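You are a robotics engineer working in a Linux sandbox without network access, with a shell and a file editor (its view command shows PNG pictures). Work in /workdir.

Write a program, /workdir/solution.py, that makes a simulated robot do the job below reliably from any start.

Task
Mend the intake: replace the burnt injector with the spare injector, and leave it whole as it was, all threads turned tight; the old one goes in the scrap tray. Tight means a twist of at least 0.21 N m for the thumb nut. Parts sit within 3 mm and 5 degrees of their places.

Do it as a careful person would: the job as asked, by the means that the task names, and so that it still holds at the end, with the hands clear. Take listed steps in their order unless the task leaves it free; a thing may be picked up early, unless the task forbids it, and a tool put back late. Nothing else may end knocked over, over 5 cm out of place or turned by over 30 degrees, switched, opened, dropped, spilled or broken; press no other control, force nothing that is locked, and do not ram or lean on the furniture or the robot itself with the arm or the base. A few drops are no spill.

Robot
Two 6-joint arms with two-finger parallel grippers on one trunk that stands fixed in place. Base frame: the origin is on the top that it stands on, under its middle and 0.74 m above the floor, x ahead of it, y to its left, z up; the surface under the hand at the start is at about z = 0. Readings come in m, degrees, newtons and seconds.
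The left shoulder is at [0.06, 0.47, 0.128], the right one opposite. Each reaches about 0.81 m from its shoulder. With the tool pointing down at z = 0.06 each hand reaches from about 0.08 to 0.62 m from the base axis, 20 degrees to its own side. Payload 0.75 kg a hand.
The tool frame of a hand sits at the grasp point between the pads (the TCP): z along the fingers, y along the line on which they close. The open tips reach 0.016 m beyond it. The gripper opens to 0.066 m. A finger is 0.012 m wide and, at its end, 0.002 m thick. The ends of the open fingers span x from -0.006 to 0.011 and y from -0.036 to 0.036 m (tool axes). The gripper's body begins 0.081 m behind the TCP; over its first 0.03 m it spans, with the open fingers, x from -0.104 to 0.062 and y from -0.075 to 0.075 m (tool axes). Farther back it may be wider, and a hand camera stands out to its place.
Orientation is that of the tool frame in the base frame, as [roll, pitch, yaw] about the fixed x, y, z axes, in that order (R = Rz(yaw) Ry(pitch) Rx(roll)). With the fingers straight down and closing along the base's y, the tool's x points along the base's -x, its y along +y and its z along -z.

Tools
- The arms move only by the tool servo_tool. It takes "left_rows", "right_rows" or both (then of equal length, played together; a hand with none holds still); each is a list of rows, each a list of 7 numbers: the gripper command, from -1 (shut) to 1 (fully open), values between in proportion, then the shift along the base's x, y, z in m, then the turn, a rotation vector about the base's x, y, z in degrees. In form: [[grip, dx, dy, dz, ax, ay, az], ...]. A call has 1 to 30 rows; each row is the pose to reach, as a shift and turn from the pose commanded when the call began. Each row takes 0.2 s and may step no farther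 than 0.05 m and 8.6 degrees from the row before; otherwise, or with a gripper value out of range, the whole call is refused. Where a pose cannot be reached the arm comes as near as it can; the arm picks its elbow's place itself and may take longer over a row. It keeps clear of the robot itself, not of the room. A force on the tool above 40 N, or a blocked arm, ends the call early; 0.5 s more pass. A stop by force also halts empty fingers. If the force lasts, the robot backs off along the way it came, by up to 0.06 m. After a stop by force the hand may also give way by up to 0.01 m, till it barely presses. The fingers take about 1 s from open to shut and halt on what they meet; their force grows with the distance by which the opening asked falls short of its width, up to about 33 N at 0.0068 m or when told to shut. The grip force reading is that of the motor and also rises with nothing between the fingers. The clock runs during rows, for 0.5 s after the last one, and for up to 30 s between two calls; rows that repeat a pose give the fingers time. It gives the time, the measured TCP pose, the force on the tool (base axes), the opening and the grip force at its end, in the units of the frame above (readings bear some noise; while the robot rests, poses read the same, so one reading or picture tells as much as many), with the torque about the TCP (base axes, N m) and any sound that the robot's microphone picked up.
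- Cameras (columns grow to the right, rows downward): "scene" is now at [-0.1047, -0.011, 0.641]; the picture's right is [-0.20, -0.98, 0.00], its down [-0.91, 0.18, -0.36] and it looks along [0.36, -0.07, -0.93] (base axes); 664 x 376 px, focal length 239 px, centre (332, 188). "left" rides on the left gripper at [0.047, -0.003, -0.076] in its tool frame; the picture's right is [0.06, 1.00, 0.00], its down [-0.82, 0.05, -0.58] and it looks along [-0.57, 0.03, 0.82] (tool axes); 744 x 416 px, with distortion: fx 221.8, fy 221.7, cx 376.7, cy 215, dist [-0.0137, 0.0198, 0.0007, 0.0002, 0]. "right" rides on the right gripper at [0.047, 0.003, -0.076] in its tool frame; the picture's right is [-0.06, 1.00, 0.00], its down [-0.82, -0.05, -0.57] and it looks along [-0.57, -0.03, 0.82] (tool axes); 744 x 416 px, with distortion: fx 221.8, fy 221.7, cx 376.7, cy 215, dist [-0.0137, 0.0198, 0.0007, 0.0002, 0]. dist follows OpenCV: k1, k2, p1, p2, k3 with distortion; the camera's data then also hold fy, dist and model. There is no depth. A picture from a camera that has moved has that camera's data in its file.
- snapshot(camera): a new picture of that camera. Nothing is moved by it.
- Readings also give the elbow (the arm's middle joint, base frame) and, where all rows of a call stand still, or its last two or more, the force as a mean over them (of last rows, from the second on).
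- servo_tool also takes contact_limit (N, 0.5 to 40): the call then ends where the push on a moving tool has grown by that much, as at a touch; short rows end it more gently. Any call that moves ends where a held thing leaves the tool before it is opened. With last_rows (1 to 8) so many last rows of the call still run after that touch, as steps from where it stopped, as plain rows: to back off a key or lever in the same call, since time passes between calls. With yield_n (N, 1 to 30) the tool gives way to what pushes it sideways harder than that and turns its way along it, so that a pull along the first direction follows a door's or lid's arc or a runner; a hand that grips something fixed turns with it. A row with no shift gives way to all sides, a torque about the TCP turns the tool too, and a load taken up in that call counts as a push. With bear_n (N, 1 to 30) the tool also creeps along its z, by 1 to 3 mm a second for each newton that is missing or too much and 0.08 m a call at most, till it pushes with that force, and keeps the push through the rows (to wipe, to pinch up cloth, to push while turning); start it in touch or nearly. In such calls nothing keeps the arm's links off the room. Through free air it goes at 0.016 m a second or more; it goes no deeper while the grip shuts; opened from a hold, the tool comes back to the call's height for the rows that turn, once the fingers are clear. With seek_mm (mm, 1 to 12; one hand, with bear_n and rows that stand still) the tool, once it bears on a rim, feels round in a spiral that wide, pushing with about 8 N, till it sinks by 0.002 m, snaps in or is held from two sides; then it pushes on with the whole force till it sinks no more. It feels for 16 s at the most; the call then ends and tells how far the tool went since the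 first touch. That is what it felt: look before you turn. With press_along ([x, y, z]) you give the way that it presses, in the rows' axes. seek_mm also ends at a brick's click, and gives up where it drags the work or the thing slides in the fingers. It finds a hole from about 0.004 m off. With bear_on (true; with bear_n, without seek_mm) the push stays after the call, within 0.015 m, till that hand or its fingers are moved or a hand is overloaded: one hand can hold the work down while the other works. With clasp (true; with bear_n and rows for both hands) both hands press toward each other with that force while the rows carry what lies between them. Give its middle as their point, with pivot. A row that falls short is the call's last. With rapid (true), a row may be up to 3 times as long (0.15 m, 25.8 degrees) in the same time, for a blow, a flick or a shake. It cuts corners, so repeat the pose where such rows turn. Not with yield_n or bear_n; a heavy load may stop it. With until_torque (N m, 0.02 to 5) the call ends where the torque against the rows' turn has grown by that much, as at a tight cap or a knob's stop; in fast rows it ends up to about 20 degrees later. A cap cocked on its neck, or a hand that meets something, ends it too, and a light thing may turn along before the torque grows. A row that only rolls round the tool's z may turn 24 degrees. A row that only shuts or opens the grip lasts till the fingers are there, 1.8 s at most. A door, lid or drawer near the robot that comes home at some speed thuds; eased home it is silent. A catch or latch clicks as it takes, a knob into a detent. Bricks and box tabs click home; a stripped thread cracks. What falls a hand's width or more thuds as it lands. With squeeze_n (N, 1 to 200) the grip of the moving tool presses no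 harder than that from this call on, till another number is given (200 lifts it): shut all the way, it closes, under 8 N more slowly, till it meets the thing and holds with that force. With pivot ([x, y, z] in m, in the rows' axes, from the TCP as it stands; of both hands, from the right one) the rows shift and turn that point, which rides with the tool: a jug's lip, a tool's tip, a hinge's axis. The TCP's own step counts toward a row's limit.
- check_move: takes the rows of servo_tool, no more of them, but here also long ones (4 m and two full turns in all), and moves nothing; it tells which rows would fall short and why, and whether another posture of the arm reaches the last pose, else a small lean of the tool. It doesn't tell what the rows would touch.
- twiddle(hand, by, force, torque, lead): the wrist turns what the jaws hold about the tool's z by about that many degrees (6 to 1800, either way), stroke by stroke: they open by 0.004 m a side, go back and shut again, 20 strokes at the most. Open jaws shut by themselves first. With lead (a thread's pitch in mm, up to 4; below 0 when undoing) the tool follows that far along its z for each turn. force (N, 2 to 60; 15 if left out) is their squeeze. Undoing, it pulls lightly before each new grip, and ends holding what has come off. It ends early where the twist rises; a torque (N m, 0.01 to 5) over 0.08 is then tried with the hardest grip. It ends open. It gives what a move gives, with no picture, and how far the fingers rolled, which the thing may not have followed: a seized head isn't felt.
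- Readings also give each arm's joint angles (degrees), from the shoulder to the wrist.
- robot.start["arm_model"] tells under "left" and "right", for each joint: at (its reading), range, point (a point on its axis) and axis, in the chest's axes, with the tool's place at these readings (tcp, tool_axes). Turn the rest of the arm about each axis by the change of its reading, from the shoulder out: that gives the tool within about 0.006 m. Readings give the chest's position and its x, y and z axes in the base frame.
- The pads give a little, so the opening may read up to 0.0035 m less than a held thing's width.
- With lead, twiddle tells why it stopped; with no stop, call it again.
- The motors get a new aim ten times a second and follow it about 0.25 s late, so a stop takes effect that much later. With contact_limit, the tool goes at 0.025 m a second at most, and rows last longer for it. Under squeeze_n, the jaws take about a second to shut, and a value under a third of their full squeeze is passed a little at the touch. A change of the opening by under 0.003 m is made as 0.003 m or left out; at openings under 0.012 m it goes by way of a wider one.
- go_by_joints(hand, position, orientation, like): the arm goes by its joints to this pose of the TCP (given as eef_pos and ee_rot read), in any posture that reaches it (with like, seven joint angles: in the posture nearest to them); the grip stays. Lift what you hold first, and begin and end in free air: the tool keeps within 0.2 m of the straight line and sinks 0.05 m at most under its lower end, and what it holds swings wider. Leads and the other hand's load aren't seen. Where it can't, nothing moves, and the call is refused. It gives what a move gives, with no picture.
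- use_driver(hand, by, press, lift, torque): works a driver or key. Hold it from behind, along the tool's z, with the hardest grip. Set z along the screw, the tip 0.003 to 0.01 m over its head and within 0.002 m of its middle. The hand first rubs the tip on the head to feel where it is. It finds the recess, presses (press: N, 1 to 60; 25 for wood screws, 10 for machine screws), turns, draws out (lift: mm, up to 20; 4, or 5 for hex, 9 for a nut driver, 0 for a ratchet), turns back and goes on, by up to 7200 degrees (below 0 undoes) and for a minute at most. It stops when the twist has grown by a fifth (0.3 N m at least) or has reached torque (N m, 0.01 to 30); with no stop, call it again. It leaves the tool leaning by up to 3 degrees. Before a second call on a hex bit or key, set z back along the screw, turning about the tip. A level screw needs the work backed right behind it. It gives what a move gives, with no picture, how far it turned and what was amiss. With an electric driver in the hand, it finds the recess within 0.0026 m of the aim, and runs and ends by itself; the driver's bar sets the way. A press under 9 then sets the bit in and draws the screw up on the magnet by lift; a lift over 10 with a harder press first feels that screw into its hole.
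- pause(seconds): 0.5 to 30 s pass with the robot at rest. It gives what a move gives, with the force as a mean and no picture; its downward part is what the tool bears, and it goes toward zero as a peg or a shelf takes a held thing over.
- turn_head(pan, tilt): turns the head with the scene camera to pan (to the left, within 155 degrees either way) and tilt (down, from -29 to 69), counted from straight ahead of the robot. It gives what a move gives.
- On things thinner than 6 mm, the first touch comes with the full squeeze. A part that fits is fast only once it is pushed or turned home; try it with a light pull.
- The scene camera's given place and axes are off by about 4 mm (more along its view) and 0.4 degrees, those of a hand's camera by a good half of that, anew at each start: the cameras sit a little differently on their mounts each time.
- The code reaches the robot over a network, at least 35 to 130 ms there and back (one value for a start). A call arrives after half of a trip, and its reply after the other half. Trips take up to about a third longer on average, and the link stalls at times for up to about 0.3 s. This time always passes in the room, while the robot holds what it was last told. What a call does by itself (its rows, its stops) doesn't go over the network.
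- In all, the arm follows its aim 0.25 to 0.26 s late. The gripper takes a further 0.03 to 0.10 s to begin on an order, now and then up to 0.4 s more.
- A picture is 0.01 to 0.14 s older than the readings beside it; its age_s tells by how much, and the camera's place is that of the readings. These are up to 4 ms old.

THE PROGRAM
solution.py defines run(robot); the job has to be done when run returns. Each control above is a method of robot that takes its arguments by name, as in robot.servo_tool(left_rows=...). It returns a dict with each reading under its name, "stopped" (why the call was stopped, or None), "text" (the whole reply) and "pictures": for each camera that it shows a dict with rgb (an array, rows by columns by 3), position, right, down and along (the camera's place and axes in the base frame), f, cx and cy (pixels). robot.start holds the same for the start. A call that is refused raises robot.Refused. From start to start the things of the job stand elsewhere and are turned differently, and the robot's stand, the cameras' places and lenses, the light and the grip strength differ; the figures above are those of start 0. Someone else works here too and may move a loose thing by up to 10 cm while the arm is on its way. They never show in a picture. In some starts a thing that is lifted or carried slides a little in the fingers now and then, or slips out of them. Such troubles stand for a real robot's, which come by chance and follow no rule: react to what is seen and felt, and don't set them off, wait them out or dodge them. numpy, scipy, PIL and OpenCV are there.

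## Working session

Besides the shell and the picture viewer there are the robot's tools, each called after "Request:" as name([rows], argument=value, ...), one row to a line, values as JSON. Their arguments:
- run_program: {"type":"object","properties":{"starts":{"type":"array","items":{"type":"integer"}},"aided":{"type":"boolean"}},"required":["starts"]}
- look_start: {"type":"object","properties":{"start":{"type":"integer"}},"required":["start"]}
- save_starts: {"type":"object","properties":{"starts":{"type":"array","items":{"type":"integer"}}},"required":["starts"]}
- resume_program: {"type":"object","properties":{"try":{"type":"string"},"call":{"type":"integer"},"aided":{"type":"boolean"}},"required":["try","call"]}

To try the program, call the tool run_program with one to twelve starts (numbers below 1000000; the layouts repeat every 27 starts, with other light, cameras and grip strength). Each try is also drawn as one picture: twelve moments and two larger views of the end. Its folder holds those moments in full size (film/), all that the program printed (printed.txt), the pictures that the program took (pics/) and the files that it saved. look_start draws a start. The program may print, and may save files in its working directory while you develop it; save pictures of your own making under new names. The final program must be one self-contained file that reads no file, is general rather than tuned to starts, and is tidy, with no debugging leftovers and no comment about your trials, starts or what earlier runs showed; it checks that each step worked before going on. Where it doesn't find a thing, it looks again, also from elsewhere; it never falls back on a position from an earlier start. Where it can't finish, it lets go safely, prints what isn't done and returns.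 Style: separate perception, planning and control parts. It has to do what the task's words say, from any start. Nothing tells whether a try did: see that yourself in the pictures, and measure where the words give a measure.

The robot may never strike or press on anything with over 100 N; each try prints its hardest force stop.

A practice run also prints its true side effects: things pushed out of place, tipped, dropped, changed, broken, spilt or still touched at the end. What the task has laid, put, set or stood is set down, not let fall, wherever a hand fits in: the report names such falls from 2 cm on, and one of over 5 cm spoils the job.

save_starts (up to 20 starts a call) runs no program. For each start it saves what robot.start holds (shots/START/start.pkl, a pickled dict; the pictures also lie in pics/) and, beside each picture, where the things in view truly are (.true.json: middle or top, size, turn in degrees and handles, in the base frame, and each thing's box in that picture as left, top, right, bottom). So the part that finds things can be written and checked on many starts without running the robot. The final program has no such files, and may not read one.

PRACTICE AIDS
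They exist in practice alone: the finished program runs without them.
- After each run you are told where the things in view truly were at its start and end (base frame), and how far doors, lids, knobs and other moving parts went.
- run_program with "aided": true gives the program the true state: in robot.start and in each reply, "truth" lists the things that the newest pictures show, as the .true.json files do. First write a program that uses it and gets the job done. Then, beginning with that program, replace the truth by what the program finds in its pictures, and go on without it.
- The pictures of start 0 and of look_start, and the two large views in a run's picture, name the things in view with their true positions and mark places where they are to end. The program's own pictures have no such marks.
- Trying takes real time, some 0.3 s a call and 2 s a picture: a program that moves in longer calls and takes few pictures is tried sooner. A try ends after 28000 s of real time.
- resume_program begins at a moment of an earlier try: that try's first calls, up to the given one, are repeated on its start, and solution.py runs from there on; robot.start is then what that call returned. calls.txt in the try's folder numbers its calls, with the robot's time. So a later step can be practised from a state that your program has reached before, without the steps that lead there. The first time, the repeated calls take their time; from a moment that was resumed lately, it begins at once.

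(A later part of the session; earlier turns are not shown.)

```bash
cd /workdir/dev; cat src/10_geometry.py src/20_solids.py src/25_things.py
```

```text
import itertools
from contextlib import contextmanager
from dataclasses import dataclass, field, replace

import cv2
import numpy as np
from scipy.spatial import ConvexHull
from scipy.spatial.transform import Rotation

# ======================================================================================
# Geometry: poses are 4 x 4 matrices, lengths are metres, angles are degrees
# ======================================================================================

MM = 0.001
X, Y, Z = np.eye(3)
DOWN = np.diag([-1.0, 1.0, -1.0])


def unit(vector):
    vector = np.asarray(vector, float)
    return vector / np.maximum(np.linalg.norm(vector, axis=-1, keepdims=True), 1e-12)


def norm(vector):
    return float(np.linalg.norm(vector))


def wrap(angle):
    return (angle + 180.0) % 360.0 - 180.0


def rotation(vector):
    return Rotation.from_rotvec(np.asarray(vector, float), degrees=True).as_matrix()


def about_y(angle):
    c, s = np.cos(np.radians(angle)), np.sin(np.radians(angle))
    return np.array([[c, 0, s], [0, 1, 0], [-s, 0, c]])


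def about_z(angle):
    c, s = np.cos(np.radians(angle)), np.sin(np.radians(angle))
    return np.array([[c, -s, 0], [s, c, 0], [0, 0, 1]])


def rotation_vector(matrix):
    return Rotation.from_matrix(matrix[:3, :3]).as_rotvec(degrees=True)


def pose(position=(0.0, 0.0, 0.0), axes=None):
    result = np.eye(4)
    result[:3, 3] = position
    if axes is not None:
        result[:3, :3] = axes
    return result


def upright(position, yaw=0.0):
    return pose(position, about_z(yaw))


def inverse(frame):
    return pose(-frame[:3, :3].T @ frame[:3, 3], frame[:3, :3].T)


def apply(frame, points):
    return np.asarray(points, float) @ frame[:3, :3].T + frame[:3, 3]


def shifted(frame, shift):
    return pose(frame[:3, 3] + shift, frame[:3, :3])


def backed(frame, way):
    """The pose drawn back along its own z."""
    return shifted(frame, -way * frame[:3, 2])


def turn_about(point, vector):
    axes = rotation(vector)
    return pose(point - axes @ point, axes)


def heading(vector):
    return float(np.degrees(np.arctan2(vector[1], vector[0])))


def angle_between(first, second):
    return float(np.degrees(np.arctan2(norm(np.cross(first, second)), np.dot(first, second))))


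def swing(first, second):
    """The shortest rotation vector that takes one direction to another."""
    return unit(np.cross(first, second)) * angle_between(first, second)


def axes_along(direction):
    """Some right-handed axes whose z is the given direction."""
    z = unit(direction)
    x = unit(np.cross(Y if abs(z[1]) < 0.9 else X, z))
    return np.column_stack([x, np.cross(z, x), z])


def difference(goal, now):
    """Shift and rotation vector, in the parent frame, that take one pose to another."""
    return goal[:3, 3] - now[:3, 3], rotation_vector(goal[:3, :3] @ now[:3, :3].T)


def between(first, second, share):
    shift, turn = difference(second, first)
    return pose(first[:3, 3] + share * shift, rotation(share * turn) @ first[:3, :3])


# ======================================================================================
# Perception, part 1: the shapes of the things
# ======================================================================================

class Rod:
    """A round cylinder between two points, given in millimetres."""

    def __init__(self, start, end, radius, colour, spacing=1.6):
        start, end = np.array(start, float) * MM, np.array(end, float) * MM
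        self.frame = pose(start, axes_along(end - start))
        self.inverse = inverse(self.frame)
        self.length, self.radius = norm(end - start), radius * MM
        self.middle, self.extent = (start + end) / 2, np.hypot(self.length / 2, self.radius)
        sides = np.array([-1, 1]) * self.radius
        self.corners = apply(self.frame, list(itertools.product(sides, sides, (0, self.length))))
        self.colour = np.array(colour, float)
        self.around = max(10, int(2 * np.pi * radius / spacing))
        self.along = int(self.length / MM / spacing)

    def distance(self, points):
        local = apply(self.inverse, points)
        radial = np.hypot(local[:, 0], local[:, 1]) - self.radius
        axial = np.abs(local[:, 2] - self.length / 2) - self.length / 2
        return np.where((radial > 0) & (axial > 0), np.hypot(radial, axial), np.maximum(radial, axial))

    def hit(self, eye, rays):
        """Distance along each ray (inf for a miss) and the normal where it hits."""
        o, d = apply(self.inverse, eye), rays @ self.frame[:3, :3]
        a = np.maximum(d[:, 0] ** 2 + d[:, 1] ** 2, 1e-12)
        b = d[:, :2] @ o[:2]
        square = b * b - a * (o[:2] @ o[:2] - self.radius ** 2)
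        root = np.sqrt(np.maximum(square, 0))
        dz = np.where(np.abs(d[:, 2]) < 1e-9, 1e-9, d[:, 2])
        low, high = -o[2] / dz, (self.length - o[2]) / dz
        wall, lid = (-b - root) / a, np.minimum(low, high)
        enter = np.maximum(wall, lid)
        leave = np.minimum((-b + root) / a, np.maximum(low, high))
        radial = (o + enter[:, None] * d) * [1, 1, 0] / self.radius
        normal = np.where((wall > lid)[:, None], radial, -np.sign(dz)[:, None] * Z)
        hits = (square > 0) & (enter < leave) & (enter > 0)
        return np.where(hits, enter, np.inf), normal @ self.frame[:3, :3].T

    def outline(self, eye):
        """Points on the rims and flanks as seen from the eye, and the tangents there."""
        o = apply(self.inverse, eye)
        angles = np.arange(self.around) * 2 * np.pi / self.around
        ring = np.column_stack([np.cos(angles), np.sin(angles), 0 * angles])
        points = [self.radius * ring, self.radius * ring + self.length * Z]
        tangents = [np.cross(Z, ring)] * 2
        half = np.arccos(min(1.0, self.radius / max(norm(o[:2]), 1e-9)))
        heights = (np.arange(self.along) + 0.5)[:, None] / max(self.along, 1) * self.length
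        for angle in np.arctan2(o[1], o[0]) + np.array([-half, half]):
            points.append(self.radius * np.array([np.cos(angle), np.sin(angle), 0]) + heights * Z)
            tangents.append(np.tile(Z, (self.along, 1)))
        return apply(self.frame, np.vstack(points)), np.vstack(tangents) @ self.frame[:3, :3].T


class Hull:
    """The convex hull of some corners, given in millimetres."""

    def __init__(self, corners, colour, spacing=2.5):
        self.corners = np.array(corners, float) * MM
        self.middle = self.corners.mean(0)
        self.extent = np.linalg.norm(self.corners - self.middle, axis=1).max()
        self.colour = np.array(colour, float)
        hull = ConvexHull(self.corners)
        self.planes = np.unique(np.round(hull.equations, 7), axis=0)
        edges = set()
        for face, neighbours in enumerate(hull.neighbors):
            for other in neighbours:
                if hull.equations[face, :3] @ hull.equations[other, :3] < 0.999:
                    edges.add(tuple(sorted(set(hull.simplices[face]) & set(hull.simplices[other]))))
        marks = []
        for a, b in sorted(edges):
            count = int(norm(self.corners[b] - self.corners[a]) / MM / spacing)
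            marks += [(a, b, (k + 0.5) / count) for k in range(count)]
        self.marks = np.array(marks).reshape(-1, 3)

    def distance(self, points):
        return (points @ self.planes[:, :3].T + self.planes[:, 3]).max(1)

    def hit(self, eye, rays):
        slope = rays @ self.planes[:, :3].T
        slope = np.where(np.abs(slope) < 1e-9, 1e-9, slope)
        crossing = -(self.planes[:, :3] @ eye + self.planes[:, 3]) / slope
        entries = np.where(slope < 0, crossing, -np.inf)
        enter, leave = entries.max(1), np.where(slope > 0, crossing, np.inf).min(1)
        hits = (enter < leave) & (enter > 0)
        return np.where(hits, enter, np.inf), self.planes[entries.argmax(1), :3]

    def outline(self, _eye):
        a, b = (self.corners[self.marks[:, k].astype(int)] for k in (0, 1))
        return a + self.marks[:, 2:] * (b - a), unit(b - a)


def box(xs, ys, zs, colour, spacing=2.5, frame=None):
    corners = np.array(list(itertools.product(xs, ys, zs)), float)
    return Hull(corners if frame is None else apply(frame, corners), colour, spacing)


def peg(x, y, bottom, top, radius, colour, spacing=1.6):
    return Rod((x, y, bottom), (x, y, top), radius, colour, spacing)


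@dataclass(eq=False)
class Body:
    """Shapes at a pose in the base frame."""
    shapes: list
    frame: np.ndarray

    def moved(self, motion):
        return Body(self.shapes, motion @ self.frame)

    @property
    def corners(self):
        return apply(self.frame, np.vstack([shape.corners for shape in self.shapes]))

    @property
    def middle(self):
        return apply(self.frame, self.shapes[0].middle)

    def distance(self, points):
        local = apply(inverse(self.frame), points)
        return np.min([shape.distance(local) for shape in self.shapes], axis=0)


def cast(bodies, eye, rays):
    """Distance (inf for a miss) and expected colour along rays from one point."""
    depth, colour = np.full(len(rays), np.inf), np.zeros((len(rays), 3))
    for body in bodies:
        origin, local = apply(inverse(body.frame), eye), rays @ body.frame[:3, :3]
        for shape in body.shapes:
            way = shape.middle - origin
            gap = way @ way - shape.extent ** 2
            near = np.flatnonzero(local @ way > (np.sqrt(gap) if gap > 0 else -np.inf))
            if len(near):
                distance, normal = shape.hit(origin, local[near])
                nearer = distance < depth[near]
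                light = 0.74 + 0.26 * (normal[nearer] @ body.frame[2, :3])
                depth[near[nearer]], colour[near[nearer]] = distance[nearer], light[:, None] * shape.colour
    return depth, colour


BENCH_BLUE, PLATE_GREY, ALLOY, CAP_GREY = (58, 98, 138), (74, 78, 90), (165, 168, 176), (138, 147, 166)
BRASS, BROWN, YELLOW, STEEL = (150, 114, 25), (78, 46, 22), (220, 184, 35), (160, 164, 172)
BLACK, RED, BLUE, SHADE = (16, 16, 19), (190, 24, 28), (40, 88, 128), (25, 28, 33)
ROBOT_GREY, MAST_BLUE, PAPER = (27, 29, 34), (50, 55, 80), (205, 203, 198)

# The intake's frame stands on the bench under the injector, x toward the flange, y toward the rest.
INTAKE = [
    box((-60, 65), (-85, 75), (0, 12), PLATE_GREY, 4),
    box((-45.2, -19), (26, 66.2), (12, 12.3), RED),
    Rod((-28, 0, 42), (28.3, 0, 42), 22, ALLOY, 2.5),
    box((28.3, 33.4), (-29.3, 29.3), (16.4, 67.3), ALLOY),
    box((35.7, 48.2), (-33.2, 33.2), (12, 72), BLUE),
    Rod((-50, 0, 42), (-28, 0, 42), 25.3, BLACK, 2.5),
    Rod((-43.4, 0, 42), (-34, 0, 42), 26, STEEL, 2.5),
    peg(0, 0, 42, 88, 14.6, ALLOY),
    peg(0, 0, 88, 88.1, 8.2, SHADE),
    peg(0, -36, 12, 122, 8.1, ALLOY),
    peg(0, -36, 122, 140, 2.7, STEEL, 1.0),
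    box((-20, 20), (169.6, 270.5), (0, 19.8), CAP_GREY),
    box((-20, 20), (154.2, 285.8), (0, 3), STEEL),
    peg(0, 190, 19.8, 19.9, 8.4, SHADE),
    peg(0, 250, 19.8, 19.9, 8.4, SHADE),
]
REST_HOLES = [pose((0, 0.19, 0.004)), pose((0, 0.25, 0.004))]
THREAD_PITCH, THREAD_LENGTH = 1 * MM, 6.5 * MM
NUT = [peg(0, 0, 20.9, 30.8, 14, BRASS), peg(0, 0, 0, 20.9, 7.5, BRASS)]
CAP = [peg(0, 0, 0, 22.7, 11, CAP_GREY), Rod((0, 0, 17.9), (0, 35.8, 17.9), 4.1, CAP_GREY),
       box((-9.6, 9.6), (-36, 0), (1, 7), CAP_GREY, 1.6), peg(0, -36, 1, 7, 9.6, CAP_GREY),
       peg(0, -36, 7, 7.1, 3.1, SHADE, 1.0)]
TRAY = [box((-68, 68), (-52, 52), (0, 38), RED, 3), box((-75, 75), (-60, 60), (38, 45), RED, 3)]
TRAY_FLOOR = 0.004
TRAY_WALLS = [box((-68, 68), (-52, 52), (0, 4), RED, 99),
              *(box((63 * s, 75 * s), (-60, 60), (0, 45), RED, 99) for s in (-1, 1)),
              *(box((-75, 75), (48 * s, 60 * s), (0, 45), RED, 99) for s in (-1, 1))]
LEAFLET = [Hull([(x, y, z) for x in (-211, 211) for y, z in ((-94, 0), (-92, 0), (55, 264), (57, 264))], PAPER, 6),
           box((-211, 211), (-92, 97), (0, 2), PAPER, 6)]
LEAFLET_SPACE = [Hull([(x, y, z) for x in (-212, 212) for y, z in ((-97, 0), (98, 0), (50, 266), (60, 266))],
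                      PAPER, 999)]
MAST = [peg(0, 0, 0, 50, 52, ALLOY, 99), Rod((0, 0, 50), (-140, 0, 455), 32, MAST_BLUE, 99)]
ARM_FOOT = [peg(0, 0, 0, 25, 105, ROBOT_GREY, 99), peg(0, 0, 0, 110, 62, ROBOT_GREY, 99),
            box((-200, -50), (-55, 55), (0, 80), ROBOT_GREY, 99)]


def injector(plastic, metal):
    """An injector on its nozzle, its plug toward -x."""
    plug = pose((0, 0, 35.3), rotation(22.6 * Y))
    return [peg(0, 0, 23, 51.8, 9.8, plastic), peg(0, 0, 1, 23, 7, 0.6 * np.array(metal)),
            peg(0, 0, 51.8, 67.2, 5.8, metal), box((-23.5, 0), (-6.4, 6.4), (-4, 4), plastic, 1.2, plug),
            box((-24, -23.5), (-4.4, 4.4), (-3.2, 3.2), BLACK, 1.2, plug)]


def finger(side):
    tip = [(x, side * y, 15.5) for x in (-2.2, 7.7) for y in (-0.1, 1.7)]
    root = [(x, side * y, -57) for x in (-26.3, 24.3) for y in (6.4, 27.9)]
    return [Hull(tip + root, ROBOT_GREY, 1.2),
            Rod((18.8, side * 6.2, -51.1), (18.8, side * 23.7, -51.1), 9, ROBOT_GREY, 0.9),
            box((-26, 20), (side * 6.5, side * 23), (-85, -57), ROBOT_GREY, 99)]


FINGERS = {side: finger(side) for side in (-1, 1)}
PAD = np.array([2.7, 0, 11]) * MM
FULL_OPENING = 0.066


def finger_bodies(tool, opening):
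    return [Body(shapes, tool @ pose(side * opening / 2 * Y)) for side, shapes in FINGERS.items()]


def tipped(height, turn):
    """A way to rest on a level surface: turned from upright, the origin so many millimetres up."""
    return pose(height * MM * Z, rotation(turn))


@dataclass(eq=False)
class Thing:
    """Something to be found: how it looks and rests, the room it takes, and where it is."""
    name: str
    shapes: list
    telltales: list
    rests: list = field(default_factory=lambda: [np.eye(4)])
    solids: list = None
    frame: np.ndarray = None
    last_place: np.ndarray = field(default_factory=lambda: 0.2 * X)

    @property
    def body(self):
        return Body(self.shapes, self.frame)

    @property
    def solid(self):
        return Body(self.solids or self.shapes, self.frame)


@dataclass
class Grip:
    """A round section for the pads, its axis along z; spins maps the ways round it to their costs."""
    frame: np.ndarray
    width: float
    tilts: tuple
    spins: dict = None
    cost: float = 0.0


@dataclass(eq=False)
class Part(Thing):
    """A piece of the intake. It comes clear of its seat when lifted by its entry."""
    grips: list = None
    seat: np.ndarray = None
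    entry: float = 0.0
    round: bool = False
    stemmed: bool = False
    seated: bool = False
    inspected: bool = False


def an_injector(name, plastic, metal):
    return Part(name, injector(plastic, metal), [((-0.004, 0, 0.04), plastic)],
                rests=[np.eye(4), tipped(9.8, 90 * X), tipped(9.8, -90 * X)],
                grips=[Grip(pose(46 * MM * Z), 19.6 * MM, (0, 15, 30, 45, 60), {0: 0.0, 180: 1.0}),
                       Grip(pose(61 * MM * Z), 11.6 * MM, (0, 30, 45, 60), cost=3.0)],
                seat=pose(66 * MM * Z), entry=22 * MM, stemmed=True)


def a_cap():
    return Part("fuel cap", CAP, [((0, -0.006, 0.012), CAP_GREY)],
                rests=[np.eye(4), tipped(11, 90 * Y), tipped(11, -90 * Y), tipped(22.7, 180 * Y)],
                grips=[Grip(pose(11 * MM * Z), 22 * MM, (0, 15, 30, 45), {90: 0.0, -90: 0.0})],
                seat=pose(121 * MM * Z), entry=18 * MM)


def a_nut():
    return Part("thumb nut", NUT, [((0, 0, 0.022), BRASS)],
                rests=[np.eye(4), tipped(10.5, 81 * X), tipped(30.8, 180 * X)],
                grips=[Grip(pose(24 * MM * Z), 28 * MM, (0, 15, 30, 45, 60)),
                       Grip(pose(9 * MM * Z), 15 * MM, (120, 135, 150), cost=3.0)],
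                seat=pose(np.array([0, -36, 128]) * MM), entry=12 * MM, round=True, stemmed=True)
```

```bash
cd /workdir/dev; cat src/30_views.py src/35_find.py src/36_hand.py
```

```text
# ======================================================================================
# Perception, part 2: pictures, and fitting shapes to their edges
# ======================================================================================

PIXEL_ORIGIN = 0.5
EDGE_WEIGHT = 0.4
LEAST_SHARE = 0.38


@dataclass
class Edges:
    """Visible edge points of some bodies, with the colours expected on both sides."""
    points: np.ndarray
    normals: np.ndarray
    behind: np.ndarray
    ahead: np.ndarray
    source: np.ndarray

    def pick(self, chosen):
        return Edges(self.points[chosen], self.normals[chosen], self.behind[chosen],
                     self.ahead[chosen], self.source[chosen])


@dataclass
class Match:
    """The motion that lays bodies onto their picture, and how much of their outline agrees."""
    motion: np.ndarray
    share: float
    count: int
    amounts: np.ndarray
    information: np.ndarray


class View:
    """One picture with its lens, the believed pose of its camera, and the hand's own bodies in it."""

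    def __init__(self, picture):
        self.rgb = np.asarray(picture["rgb"])
        axes = np.column_stack([picture["right"], picture["down"], picture["along"]])
        self.frame = pose(picture["position"], Rotation.from_matrix(axes).as_matrix())
        self.focal = np.array([picture["f"], picture.get("fy", picture["f"])], float)
        self.centre = np.array([picture["cx"], picture["cy"]], float) - PIXEL_ORIGIN
        self.lens = np.array(picture.get("dist", np.zeros(5)), float)
        self.size = np.array(self.rgb.shape[1::-1])
        self.own = []
        self._blurred = {}

    @property
    def eye(self):
        return self.frame[:3, 3]

    def _distort(self, flat):
        k1, k2, p1, p2, k3 = self.lens
        x, y = flat[..., 0], flat[..., 1]
        r2 = np.minimum(x * x + y * y, 5.0)
        gain = 1 + r2 * (k1 + r2 * (k2 + r2 * k3))
        return np.stack([x * gain + 2 * p1 * x * y + p2 * (r2 + 2 * x * x),
                         y * gain + 2 * p2 * x * y + p1 * (r2 + 2 * y * y)], -1)

    def project(self, points):
        local = (np.asarray(points, float) - self.eye) @ self.frame[:3, :3]
        flat = np.clip(local[..., :2] / np.maximum(local[..., 2:], 1e-4), -9, 9)
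        return self._distort(flat) * self.focal + self.centre

    def rays(self, pixels):
        seen = (np.asarray(pixels, float) - self.centre) / self.focal
        flat = seen.copy()
        for _ in range(8):
            flat += 0.8 * (seen - self._distort(flat))
        return unit(np.concatenate([flat, np.ones_like(flat[..., :1])], -1)) @ self.frame[:3, :3].T

    def on_level(self, pixels, height):
        """Where the rays of some pixels meet a level plane."""
        rays = self.rays(pixels)
        return self.eye + rays * (height - self.eye[2]) / np.minimum(rays[..., 2:], -1e-3)

    def inside(self, pixels, margin=2):
        return np.all((pixels >= margin) & (pixels <= self.size - 1 - margin), axis=-1)

    def colours(self, pixels, blur):
        if blur not in self._blurred:
            self._blurred[blur] = cv2.GaussianBlur(self.rgb.astype(np.float32), (0, 0), blur)
        grid = np.asarray(pixels, np.float32).reshape(len(pixels), -1, 2)
        found = cv2.remap(self._blurred[blur], grid, None, cv2.INTER_LINEAR,
                          borderMode=cv2.BORDER_REPLICATE)
        return found.reshape(*np.shape(pixels)[:-1], 3)

    def trace(self, bodies, pixels):
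        """Distance and expected colour at some pixels, with the bench behind the bodies."""
        rays = self.rays(pixels)
        depth, colour = cast(bodies, self.eye, rays)
        missed = np.isinf(depth)
        depth[missed], colour[missed] = -self.eye[2] / np.minimum(rays[missed, 2], -1e-3), BENCH_BLUE
        return depth, colour

    def edges(self, bodies, others=(), least_contrast=18.0):
        """The edges of the bodies that should show, given the other bodies round them."""
        points, tangents, source = [], [], []
        for number, body in enumerate(bodies):
            eye = apply(inverse(body.frame), self.eye)
            for index, shape in enumerate(body.shapes):
                p, t = shape.outline(eye)
                points.append(apply(body.frame, p))
                tangents.append(t @ body.frame[:3, :3].T)
                source.append(np.column_stack([np.tile([number, index], (len(p), 1)), np.arange(len(p))]))
        points, tangents, source = np.vstack(points), np.vstack(tangents), np.vstack(source)
        pixels = self.project(points)
        along = unit(self.project(points + 1e-4 * tangents) - pixels)
        _, spaced = np.unique(np.column_stack([np.round(pixels / 1.5), source[:, :2]]), axis=0,
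                              return_index=True)
        keep = spaced[self.inside(pixels[spaced], 3)]
        points, pixels, source = points[keep], pixels[keep], source[keep]
        normals = along[keep, ::-1] * [1, -1]
        steps = np.array([-1.3, -0.15, 0.15, 1.3])[:, None, None]
        depth, colour = self.trace([*bodies, *others], (pixels + steps * normals).reshape(-1, 2))
        depth, colour = depth.reshape(4, -1), colour.reshape(4, -1, 3)
        distance = np.linalg.norm(points - self.eye, axis=1)
        exposed = depth[1:3].max(0) > distance - 0.6 * MM
        exposed &= np.abs(depth[1:3] - distance).min(0) < 0.025 * distance
        sharp = np.linalg.norm(colour[2] - colour[1], axis=1) > 0.7 * least_contrast
        plain = np.linalg.norm(colour[3] - colour[0], axis=1) > least_contrast
        plain &= np.sum((colour[3] - colour[0]) * (colour[2] - colour[1]), axis=1) > 0
        return Edges(points, normals, colour[0], colour[3], source).pick(exposed & sharp & plain)

    def strength(self, edges, pixels, blur):
        """How much the picture looks like each expected edge at the pixels (edges, places, 2)."""
        step = max(0.8, blur) * edges.normals[:, None]
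        change = self.colours(pixels + step, blur) - self.colours(pixels - step, blur)
        agreeing = np.einsum("npc,nc->np", change, unit(edges.ahead - edges.behind))
        return np.maximum(agreeing, 0) ** 2 / (np.linalg.norm(change, axis=2) + 1e-6)

    def offsets(self, edges, pixels, reach):
        """For each edge, the way along its normal to the best match and the trust in that match."""
        steps = np.arange(-reach - 0.5, reach + 0.75, 0.5)
        profile = self.strength(edges, pixels[:, None] + steps[:, None] * edges.normals[:, None], 0.7)
        peaks = (profile[:, 1:-1] >= profile[:, :-2]) & (profile[:, 1:-1] > profile[:, 2:])
        worth = peaks * np.sqrt(profile[:, 1:-1]) * np.exp(-0.5 * (steps[1:-1] / reach) ** 2)
        best, rows = worth.argmax(1) + 1, np.arange(len(pixels))
        before, top, after = (profile[rows, best + k] for k in (-1, 0, 1))
        fine = np.clip(0.25 * (after - before) / np.maximum(2 * top - before - after, 1e-6), -0.5, 0.5)
        trust = np.clip((top - 3.0) / 14.0, 0, 1) * (worth.max(1) > 0) * self.inside(pixels)
        return steps[best] + fine, trust


def freedom(pivot, shifts=(), turns=()):
    """Small motions of one standard deviation each: shifts, and turns about the pivot."""
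    rows = [np.r_[shift, 0, 0, 0] for shift in shifts]
    rows += [np.r_[np.cross(pivot, np.radians(turn)), np.radians(turn)] for turn in turns]
    return np.array(rows)


def motion_of(twist, pivot):
    """The finite motion for a twist, exact for turns about the pivot."""
    turn = turn_about(pivot, np.degrees(twist[3:]))
    return shifted(turn, twist[:3] + np.cross(twist[3:], pivot))


def rough_guesses(view, edges, free, pivot, keep):
    """The most promising amounts of the free motions, from a randomised search."""
    random = np.random.default_rng(1)
    edges = edges.pick(random.permutation(len(edges.points))[:220])
    guesses = np.zeros((1, len(free)))
    for spread, blur, survivors in ((1.2, 3.0, 40), (0.4, 2.0, 25), (0.15, 1.2, 12)):
        parents = guesses[random.integers(len(guesses), size=1300)]
        guesses = np.vstack([guesses, parents + spread * random.normal(size=parents.shape)])
        twists = guesses @ free
        turns = Rotation.from_rotvec(twists[:, 3:]).as_matrix()
        moved = np.einsum("gij,nj->ngi", turns, edges.points - pivot) + pivot
        moved += twists[:, :3] + np.cross(twists[:, 3:], pivot)
        score = np.tanh(view.strength(edges, view.project(moved), blur) / 22.0).mean(0)
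        guesses = guesses[np.argsort(0.002 * np.sum(guesses ** 2, 1) - score)[:survivors]]
    chosen = [guesses[0]]
    for guess in guesses[1:]:
        if len(chosen) < keep and min(norm(guess - other) for other in chosen) > 0.8:
            chosen.append(guess)
    return chosen


def refine(view, bodies, others, free, pivot, amounts, reaches=(5.0, 3.0, 2.0)):
    """Robust least squares on the distances between expected and seen edges."""
    information = np.eye(len(free))
    for reach in reaches:
        start = motion_of(amounts @ free, pivot)
        edges = view.edges([body.moved(start) for body in bodies], others)
        if len(edges.points) < 8:
            return Match(start, 0.0, 0, amounts, information)
        home = apply(inverse(start), edges.points)
        for _ in range(3):
            points = apply(motion_of(amounts @ free, pivot), home)
            pixels = view.project(points)
            wanted, trust = view.offsets(edges, pixels, reach)
            speeds = free[None, :, :3] + np.cross(free[None, :, 3:], points[:, None])
            slopes = (view.project(points[:, None] + 1e-3 * speeds) - pixels[:, None]) / 1e-3
            slopes = np.einsum("nkc,nc->nk", slopes, edges.normals)
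            step = np.zeros(len(free))
            for _ in range(4):
                weights = EDGE_WEIGHT * trust / (1 + ((wanted - slopes @ step) / (0.25 * reach)) ** 2)
                information = slopes.T @ (weights[:, None] * slopes) + np.eye(len(free))
                step = np.linalg.solve(information, slopes.T @ (weights * wanted) - amounts)
            amounts = amounts + step
    share = np.mean(trust * np.exp(-0.5 * ((wanted - slopes @ step) / 0.8) ** 2))
    return Match(motion_of(amounts @ free, pivot), float(share), len(trust), amounts, information)


def fit(view, bodies, others, pivot, free, search=True):
    """Move the bodies together, within the given freedom, onto their edges in the picture."""
    guesses = [np.zeros(len(free))]
    if search:
        edges = view.edges(bodies, others)
        if len(edges.points) >= 8:
            guesses += rough_guesses(view, edges, free, pivot, 2)
    return max((refine(view, bodies, others, free, pivot, guess) for guess in guesses),
               key=lambda match: match.share)


# ======================================================================================
# Perception, part 3: finding things by their colours
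# ======================================================================================

def tone(colour):
    """The logarithm of brightness, and two axes of hue."""
    red, green, blue = np.moveaxis(np.asarray(colour, float), -1, 0)
    light = (red + green + blue) / 3 + 12
    return np.stack([np.log(light), (red - green) / light, (blue - (red + green) / 2) / light], -1)


def likeness(seen, expected, spread=0.11):
    """1 where two tones agree; a hue may be paler or deeper more easily than it may be another."""
    error, depth = seen - expected, np.linalg.norm(expected[..., 1:], axis=-1)
    along = np.sum(error[..., 1:] * unit(expected[..., 1:]), -1)
    across = np.sum(error[..., 1:] ** 2, -1) - along ** 2
    return np.exp(-0.5 * ((error[..., 0] / 0.55) ** 2 + (along / (spread + 0.3 * depth)) ** 2
                          + across / (spread + 0.14 * depth) ** 2))


class Region:
    """The convex outline of some points on the bench."""

    def __init__(self, points):
        self.sides = ConvexHull(np.asarray(points)[:, :2]).equations

    def depth(self, points):
        """How far inside the outline points lie."""
        return -(np.asarray(points)[..., :2] @ self.sides[:, :2].T + self.sides[:, 2]).max(-1)


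@dataclass
class Sighting:
    """A thing's pose in a picture, with how well its colours and its edges bear that out."""
    frame: np.ndarray
    evidence: float
    colour: float
    share: float

    @property
    def sure(self):
        return self.evidence > 0 and self.colour > 0.0 and self.share > LEAST_SHARE

    @property
    def worth(self):
        return self.evidence * self.share ** 2


class Finder:
    """Looks for things in one picture, given the bodies that are known already."""

    def __init__(self, view, known):
        self.view, self.known = view, known
        self.grid = np.stack(np.meshgrid(*map(np.arange, view.size)), -1).astype(float)
        self.rays = view.rays(self.grid)
        self.tones = tone(cv2.GaussianBlur(view.rgb, (0, 0), 0.6))
        bench = tone(BENCH_BLUE)
        bluish = (self.tones[..., 2] > 0.25) & (self.tones[..., 1] < -0.2)
        if bluish.mean() > 0.02:
            usual = np.median(self.tones[bluish], axis=0)
            self.tones -= (usual - bench) * [0.8, 0.2, 0.2]
            bench = bench + (usual - bench) * [0.2, 0.8, 0.8]
        self.bench = likeness(self.tones, bench, 0.02)
        depth, colour = cast(known, view.eye, self.rays.reshape(-1, 3))
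        self.depth = depth.reshape(self.bench.shape)
        explained = likeness(self.tones, tone(colour).reshape(self.tones.shape)) * np.isfinite(self.depth)
        self.background = np.maximum(np.maximum(self.bench, explained), 0.15)
        self.counts = np.ones(self.bench.shape, bool)

    def bench_places(self):
        """Points of the robot's own bench that show bare."""
        places = self.view.on_level(self.grid, 0.0)
        near = (np.abs(places[..., 0] - 0.1) < 0.7) & (np.abs(places[..., 1]) < 0.62)
        blue = cv2.morphologyEx(np.uint8((self.bench > 0.2) & near), cv2.MORPH_OPEN, np.ones((9, 9)))
        return places[::2, ::2][blue[::2, ::2] > 0]

    def unclaimed(self, points):
        """Whether each of some points is in view with nothing unknown on it."""
        pixels = self.view.project(points)
        columns, rows = np.clip(np.round(pixels), 0, self.view.size - 1).astype(int).T
        return self.view.inside(pixels) & ((self.bench > 0.1) | np.isfinite(self.depth))[rows, columns]

    def keep_to(self, region):
        """Leave out the pixels whose rays end beyond a region of the bench."""
        self.counts = region.depth(self.view.on_level(self.grid, 0.0)) > 0

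    def evidence(self, body):
        """The log odds of the body against what else would show there: in all, and for each pixel."""
        pixels = self.view.project(body.corners)
        low = np.clip(pixels.min(0), 0, self.view.size).astype(int)
        high = np.clip(pixels.max(0) + 2, 0, self.view.size).astype(int)
        stride = max(1, int(np.sqrt(np.prod(high - low) / 900)))
        window = np.s_[low[1]:high[1]:stride, low[0]:high[0]:stride]
        depth, colour = cast([body], self.view.eye, self.rays[window].reshape(-1, 3))
        shown = (depth < self.depth[window].ravel()) & self.counts[window].ravel()
        if not shown.any():
            return 0.0, -1.0
        expected = tone(colour[shown])
        alike = likeness(self.tones[window].reshape(-1, 3)[shown], expected)
        odds = np.log((0.15 + alike) / (0.15 + self.background[window].ravel()[shown]))
        weights = 0.3 + np.minimum(np.linalg.norm(expected[:, 1:], axis=1), 1.0)
        return float(odds @ weights * stride ** 2), float(odds @ weights / weights.sum())

    def blobs(self, colour):
        """The middles of the unexplained patches of a colour, the largest first."""
        mask = (likeness(self.tones, tone(0.9 * np.array(colour))) > 1.3 * self.background) & self.counts
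        _, _, stats, middles = cv2.connectedComponentsWithStats(np.uint8(mask))
        largest = 1 + np.argsort(-stats[1:, cv2.CC_STAT_AREA])
        return middles[largest[stats[largest, cv2.CC_STAT_AREA] >= 4]]

    def guesses(self, thing, region, ground):
        """Poses that put a telltale of the thing on a blob of its colour."""
        for (point, colour), rest in itertools.product(thing.telltales, thing.rests):
            height, blobs = apply(rest, point)[2], self.blobs(colour)
            for blob in blobs[region.depth(self.view.on_level(blobs, height)) > 0][:7]:
                place = self.view.on_level(blob, height + ground(self.view.on_level(blob, height)))
                for yaw in range(0, 360, 20):
                    turned = upright((0, 0, 0), yaw) @ rest
                    yield shifted(turned, place - apply(turned, point))

    def climb(self, thing, frame):
        """Slide and turn a guess on the bench while its evidence grows."""
        random = np.random.default_rng(2)
        best = self.evidence(Body(thing.shapes, frame))[0]
        for scale in np.geomspace(1.0, 0.1, 70):
            shift, turn = np.split(scale * random.normal(size=3), [2])
            motion = turn_about(Body(thing.shapes, frame).middle, 12 * turn * Z)
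            trial = shifted(motion @ frame, 0.25 * thing.shapes[0].extent * np.r_[shift, 0])
            evidence = self.evidence(Body(thing.shapes, trial))[0]
            if evidence > best:
                frame, best = trial, evidence
        return frame

    def confirm(self, thing, frame, shift=4 * MM, turn=8.0, lift=0.5 * MM):
        """Fit the thing's edges near a pose."""
        body = Body(thing.shapes, frame)
        turns = [turn * Z] + ([] if abs(frame[2, 2]) > 0.9 else [6 * frame[:3, 2], 4 * np.cross(Z, frame[:3, 2])])
        free = freedom(body.middle, [shift * X, shift * Y, lift * Z], turns)
        match = fit(self.view, [body], self.known, body.middle, free)
        return Sighting(match.motion @ frame, *self.evidence(body.moved(match.motion)), match.share)

    def find(self, thing, region, ground, perches=()):
        """The best sighting of a thing on the bench or on one of some perches, or None."""
        ranked = sorted([*self.guesses(thing, region, ground), *perches],
                        key=lambda frame: -self.evidence(Body(thing.shapes, frame))[0])
        chosen = []
        for frame in ranked:
            apart = (difference(frame, other) for other in chosen)
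            if len(chosen) < 5 and all(norm(turn) > 50 or norm(shift) > 0.1 for shift, turn in apart):
                chosen.append(frame)
        size = thing.shapes[0].extent
        sightings = [self.confirm(thing, self.climb(thing, frame), 2 * MM + 0.04 * size, min(10.0, 0.4 / size))
                     for frame in chosen]
        sure = [s for s in sightings if s.sure and region.depth(Body(thing.shapes, s.frame).middle) > 0]
        return max(sure, key=lambda s: s.worth, default=None)


# ======================================================================================
# Perception, part 4: where a hand truly is
# ======================================================================================

class HandEstimate:
    """A Kalman filter on what lies between an arm's readings and its true pose.

    Its state: six joint offsets (degrees), the arm's stand against the intake (x, y in mm and a
    turn), and a passing residue at the tool (shift in mm and turn) that fades as the arm moves.
    """

    LASTING = np.array([1.5, 1.2, 1.5, 3.0, 3.5, 2.0, 4.0, 4.0, 1.2])
    PASSING = np.array([1.2, 1.2, 1.2, 0.45, 0.45, 0.45])

    def __init__(self, linkage):
        self.linkage = linkage
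        self.centre = np.zeros(3)
        self.state = np.zeros(15)
        self.covariance = np.diag(np.r_[self.LASTING, self.PASSING] ** 2)
        self.joints = None
        self.mount = None
        self.calibrated = False

    def stand(self, state):
        axes = about_z(state[8])
        return pose(self.centre - axes @ self.centre + np.r_[state[6:8], 0] * MM, axes)

    def tool(self, joints, state=None):
        state = self.state if state is None else state
        tool = self.stand(state) @ self.linkage.forward(joints + state[:6])[0]
        return pose(tool[:3, 3] + state[9:12] * MM, rotation(state[12:]) @ tool[:3, :3])

    def joints_for(self, tool):
        """The joint readings at which the hand is truly at that pose, or None beyond reach."""
        tool = pose(tool[:3, 3] - self.state[9:12] * MM, rotation(-self.state[12:]) @ tool[:3, :3])
        joints = self.linkage.solve(inverse(self.stand(self.state)) @ tool)
        return None if joints is None else joints - self.state[:6]

    def age(self, joints):
        """Let the residue fade by how far the arm has come since the last look."""
        moved = 99.0 if self.joints is None else norm((joints - self.joints) * [1, 1, 1, 1, 0.5, 0.2])
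        kept = np.exp(-0.15 - moved / 25.0)
        fade = np.r_[np.ones(9), np.full(6, kept)]
        self.state, self.joints = self.state * fade, joints
        self.covariance = self.covariance * np.outer(fade, fade)
        self.covariance[9:, 9:] += np.diag((1 - kept ** 2) * self.PASSING ** 2)

    def spread(self, widen):
        """A root of the covariance, and for each of its columns how the room seems to move."""
        root = np.linalg.cholesky(self.covariance) * widen
        tool, rows = self.tool(self.joints), []
        for column in root.T:
            change = tool @ inverse(self.tool(self.joints, self.state + 0.01 * column))
            rows.append(np.r_[change[:3, 3], np.radians(rotation_vector(change))] / 0.01)
        return root, np.array(rows)

    def measure_mount(self, view, read_pose, opening):
        """Find the camera's place on the hand from where the fingers show."""
        free = freedom(view.eye, 2 * MM * np.eye(3), 0.2 * np.eye(3))
        match = fit(view, finger_bodies(read_pose, opening), [], view.eye, free)
        self.mount = inverse(read_pose) @ inverse(match.motion) @ view.frame

    def place(self, view, opening, load):
        """Give a picture the believed pose of its camera, and the bodies that ride with it."""
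        tool = self.tool(self.joints)
        view.frame = tool @ self.mount
        view.own = finger_bodies(tool, opening) + ([load.moved(tool)] if load else [])

    def observe(self, view, landmarks, others):
        """Correct the state by the landmarks in a placed picture; False if they don't show."""
        best = None
        for widen in (1.0, 2.5):
            root, free = self.spread(widen)
            match = fit(view, landmarks, others + view.own, view.eye, free)
            if match.count >= 50 and match.share > (best[1].share + 0.1 if best else LEAST_SHARE - 0.05):
                best = root, match
            if match.count < 50 or match.share > 0.45:
                break
        if best:
            root, match = best
            self.state = self.state + root @ match.amounts
            self.covariance = root @ np.linalg.inv(match.information) @ root.T + 1e-6 * np.eye(15)
            self.calibrated = True
        return best is not None
```

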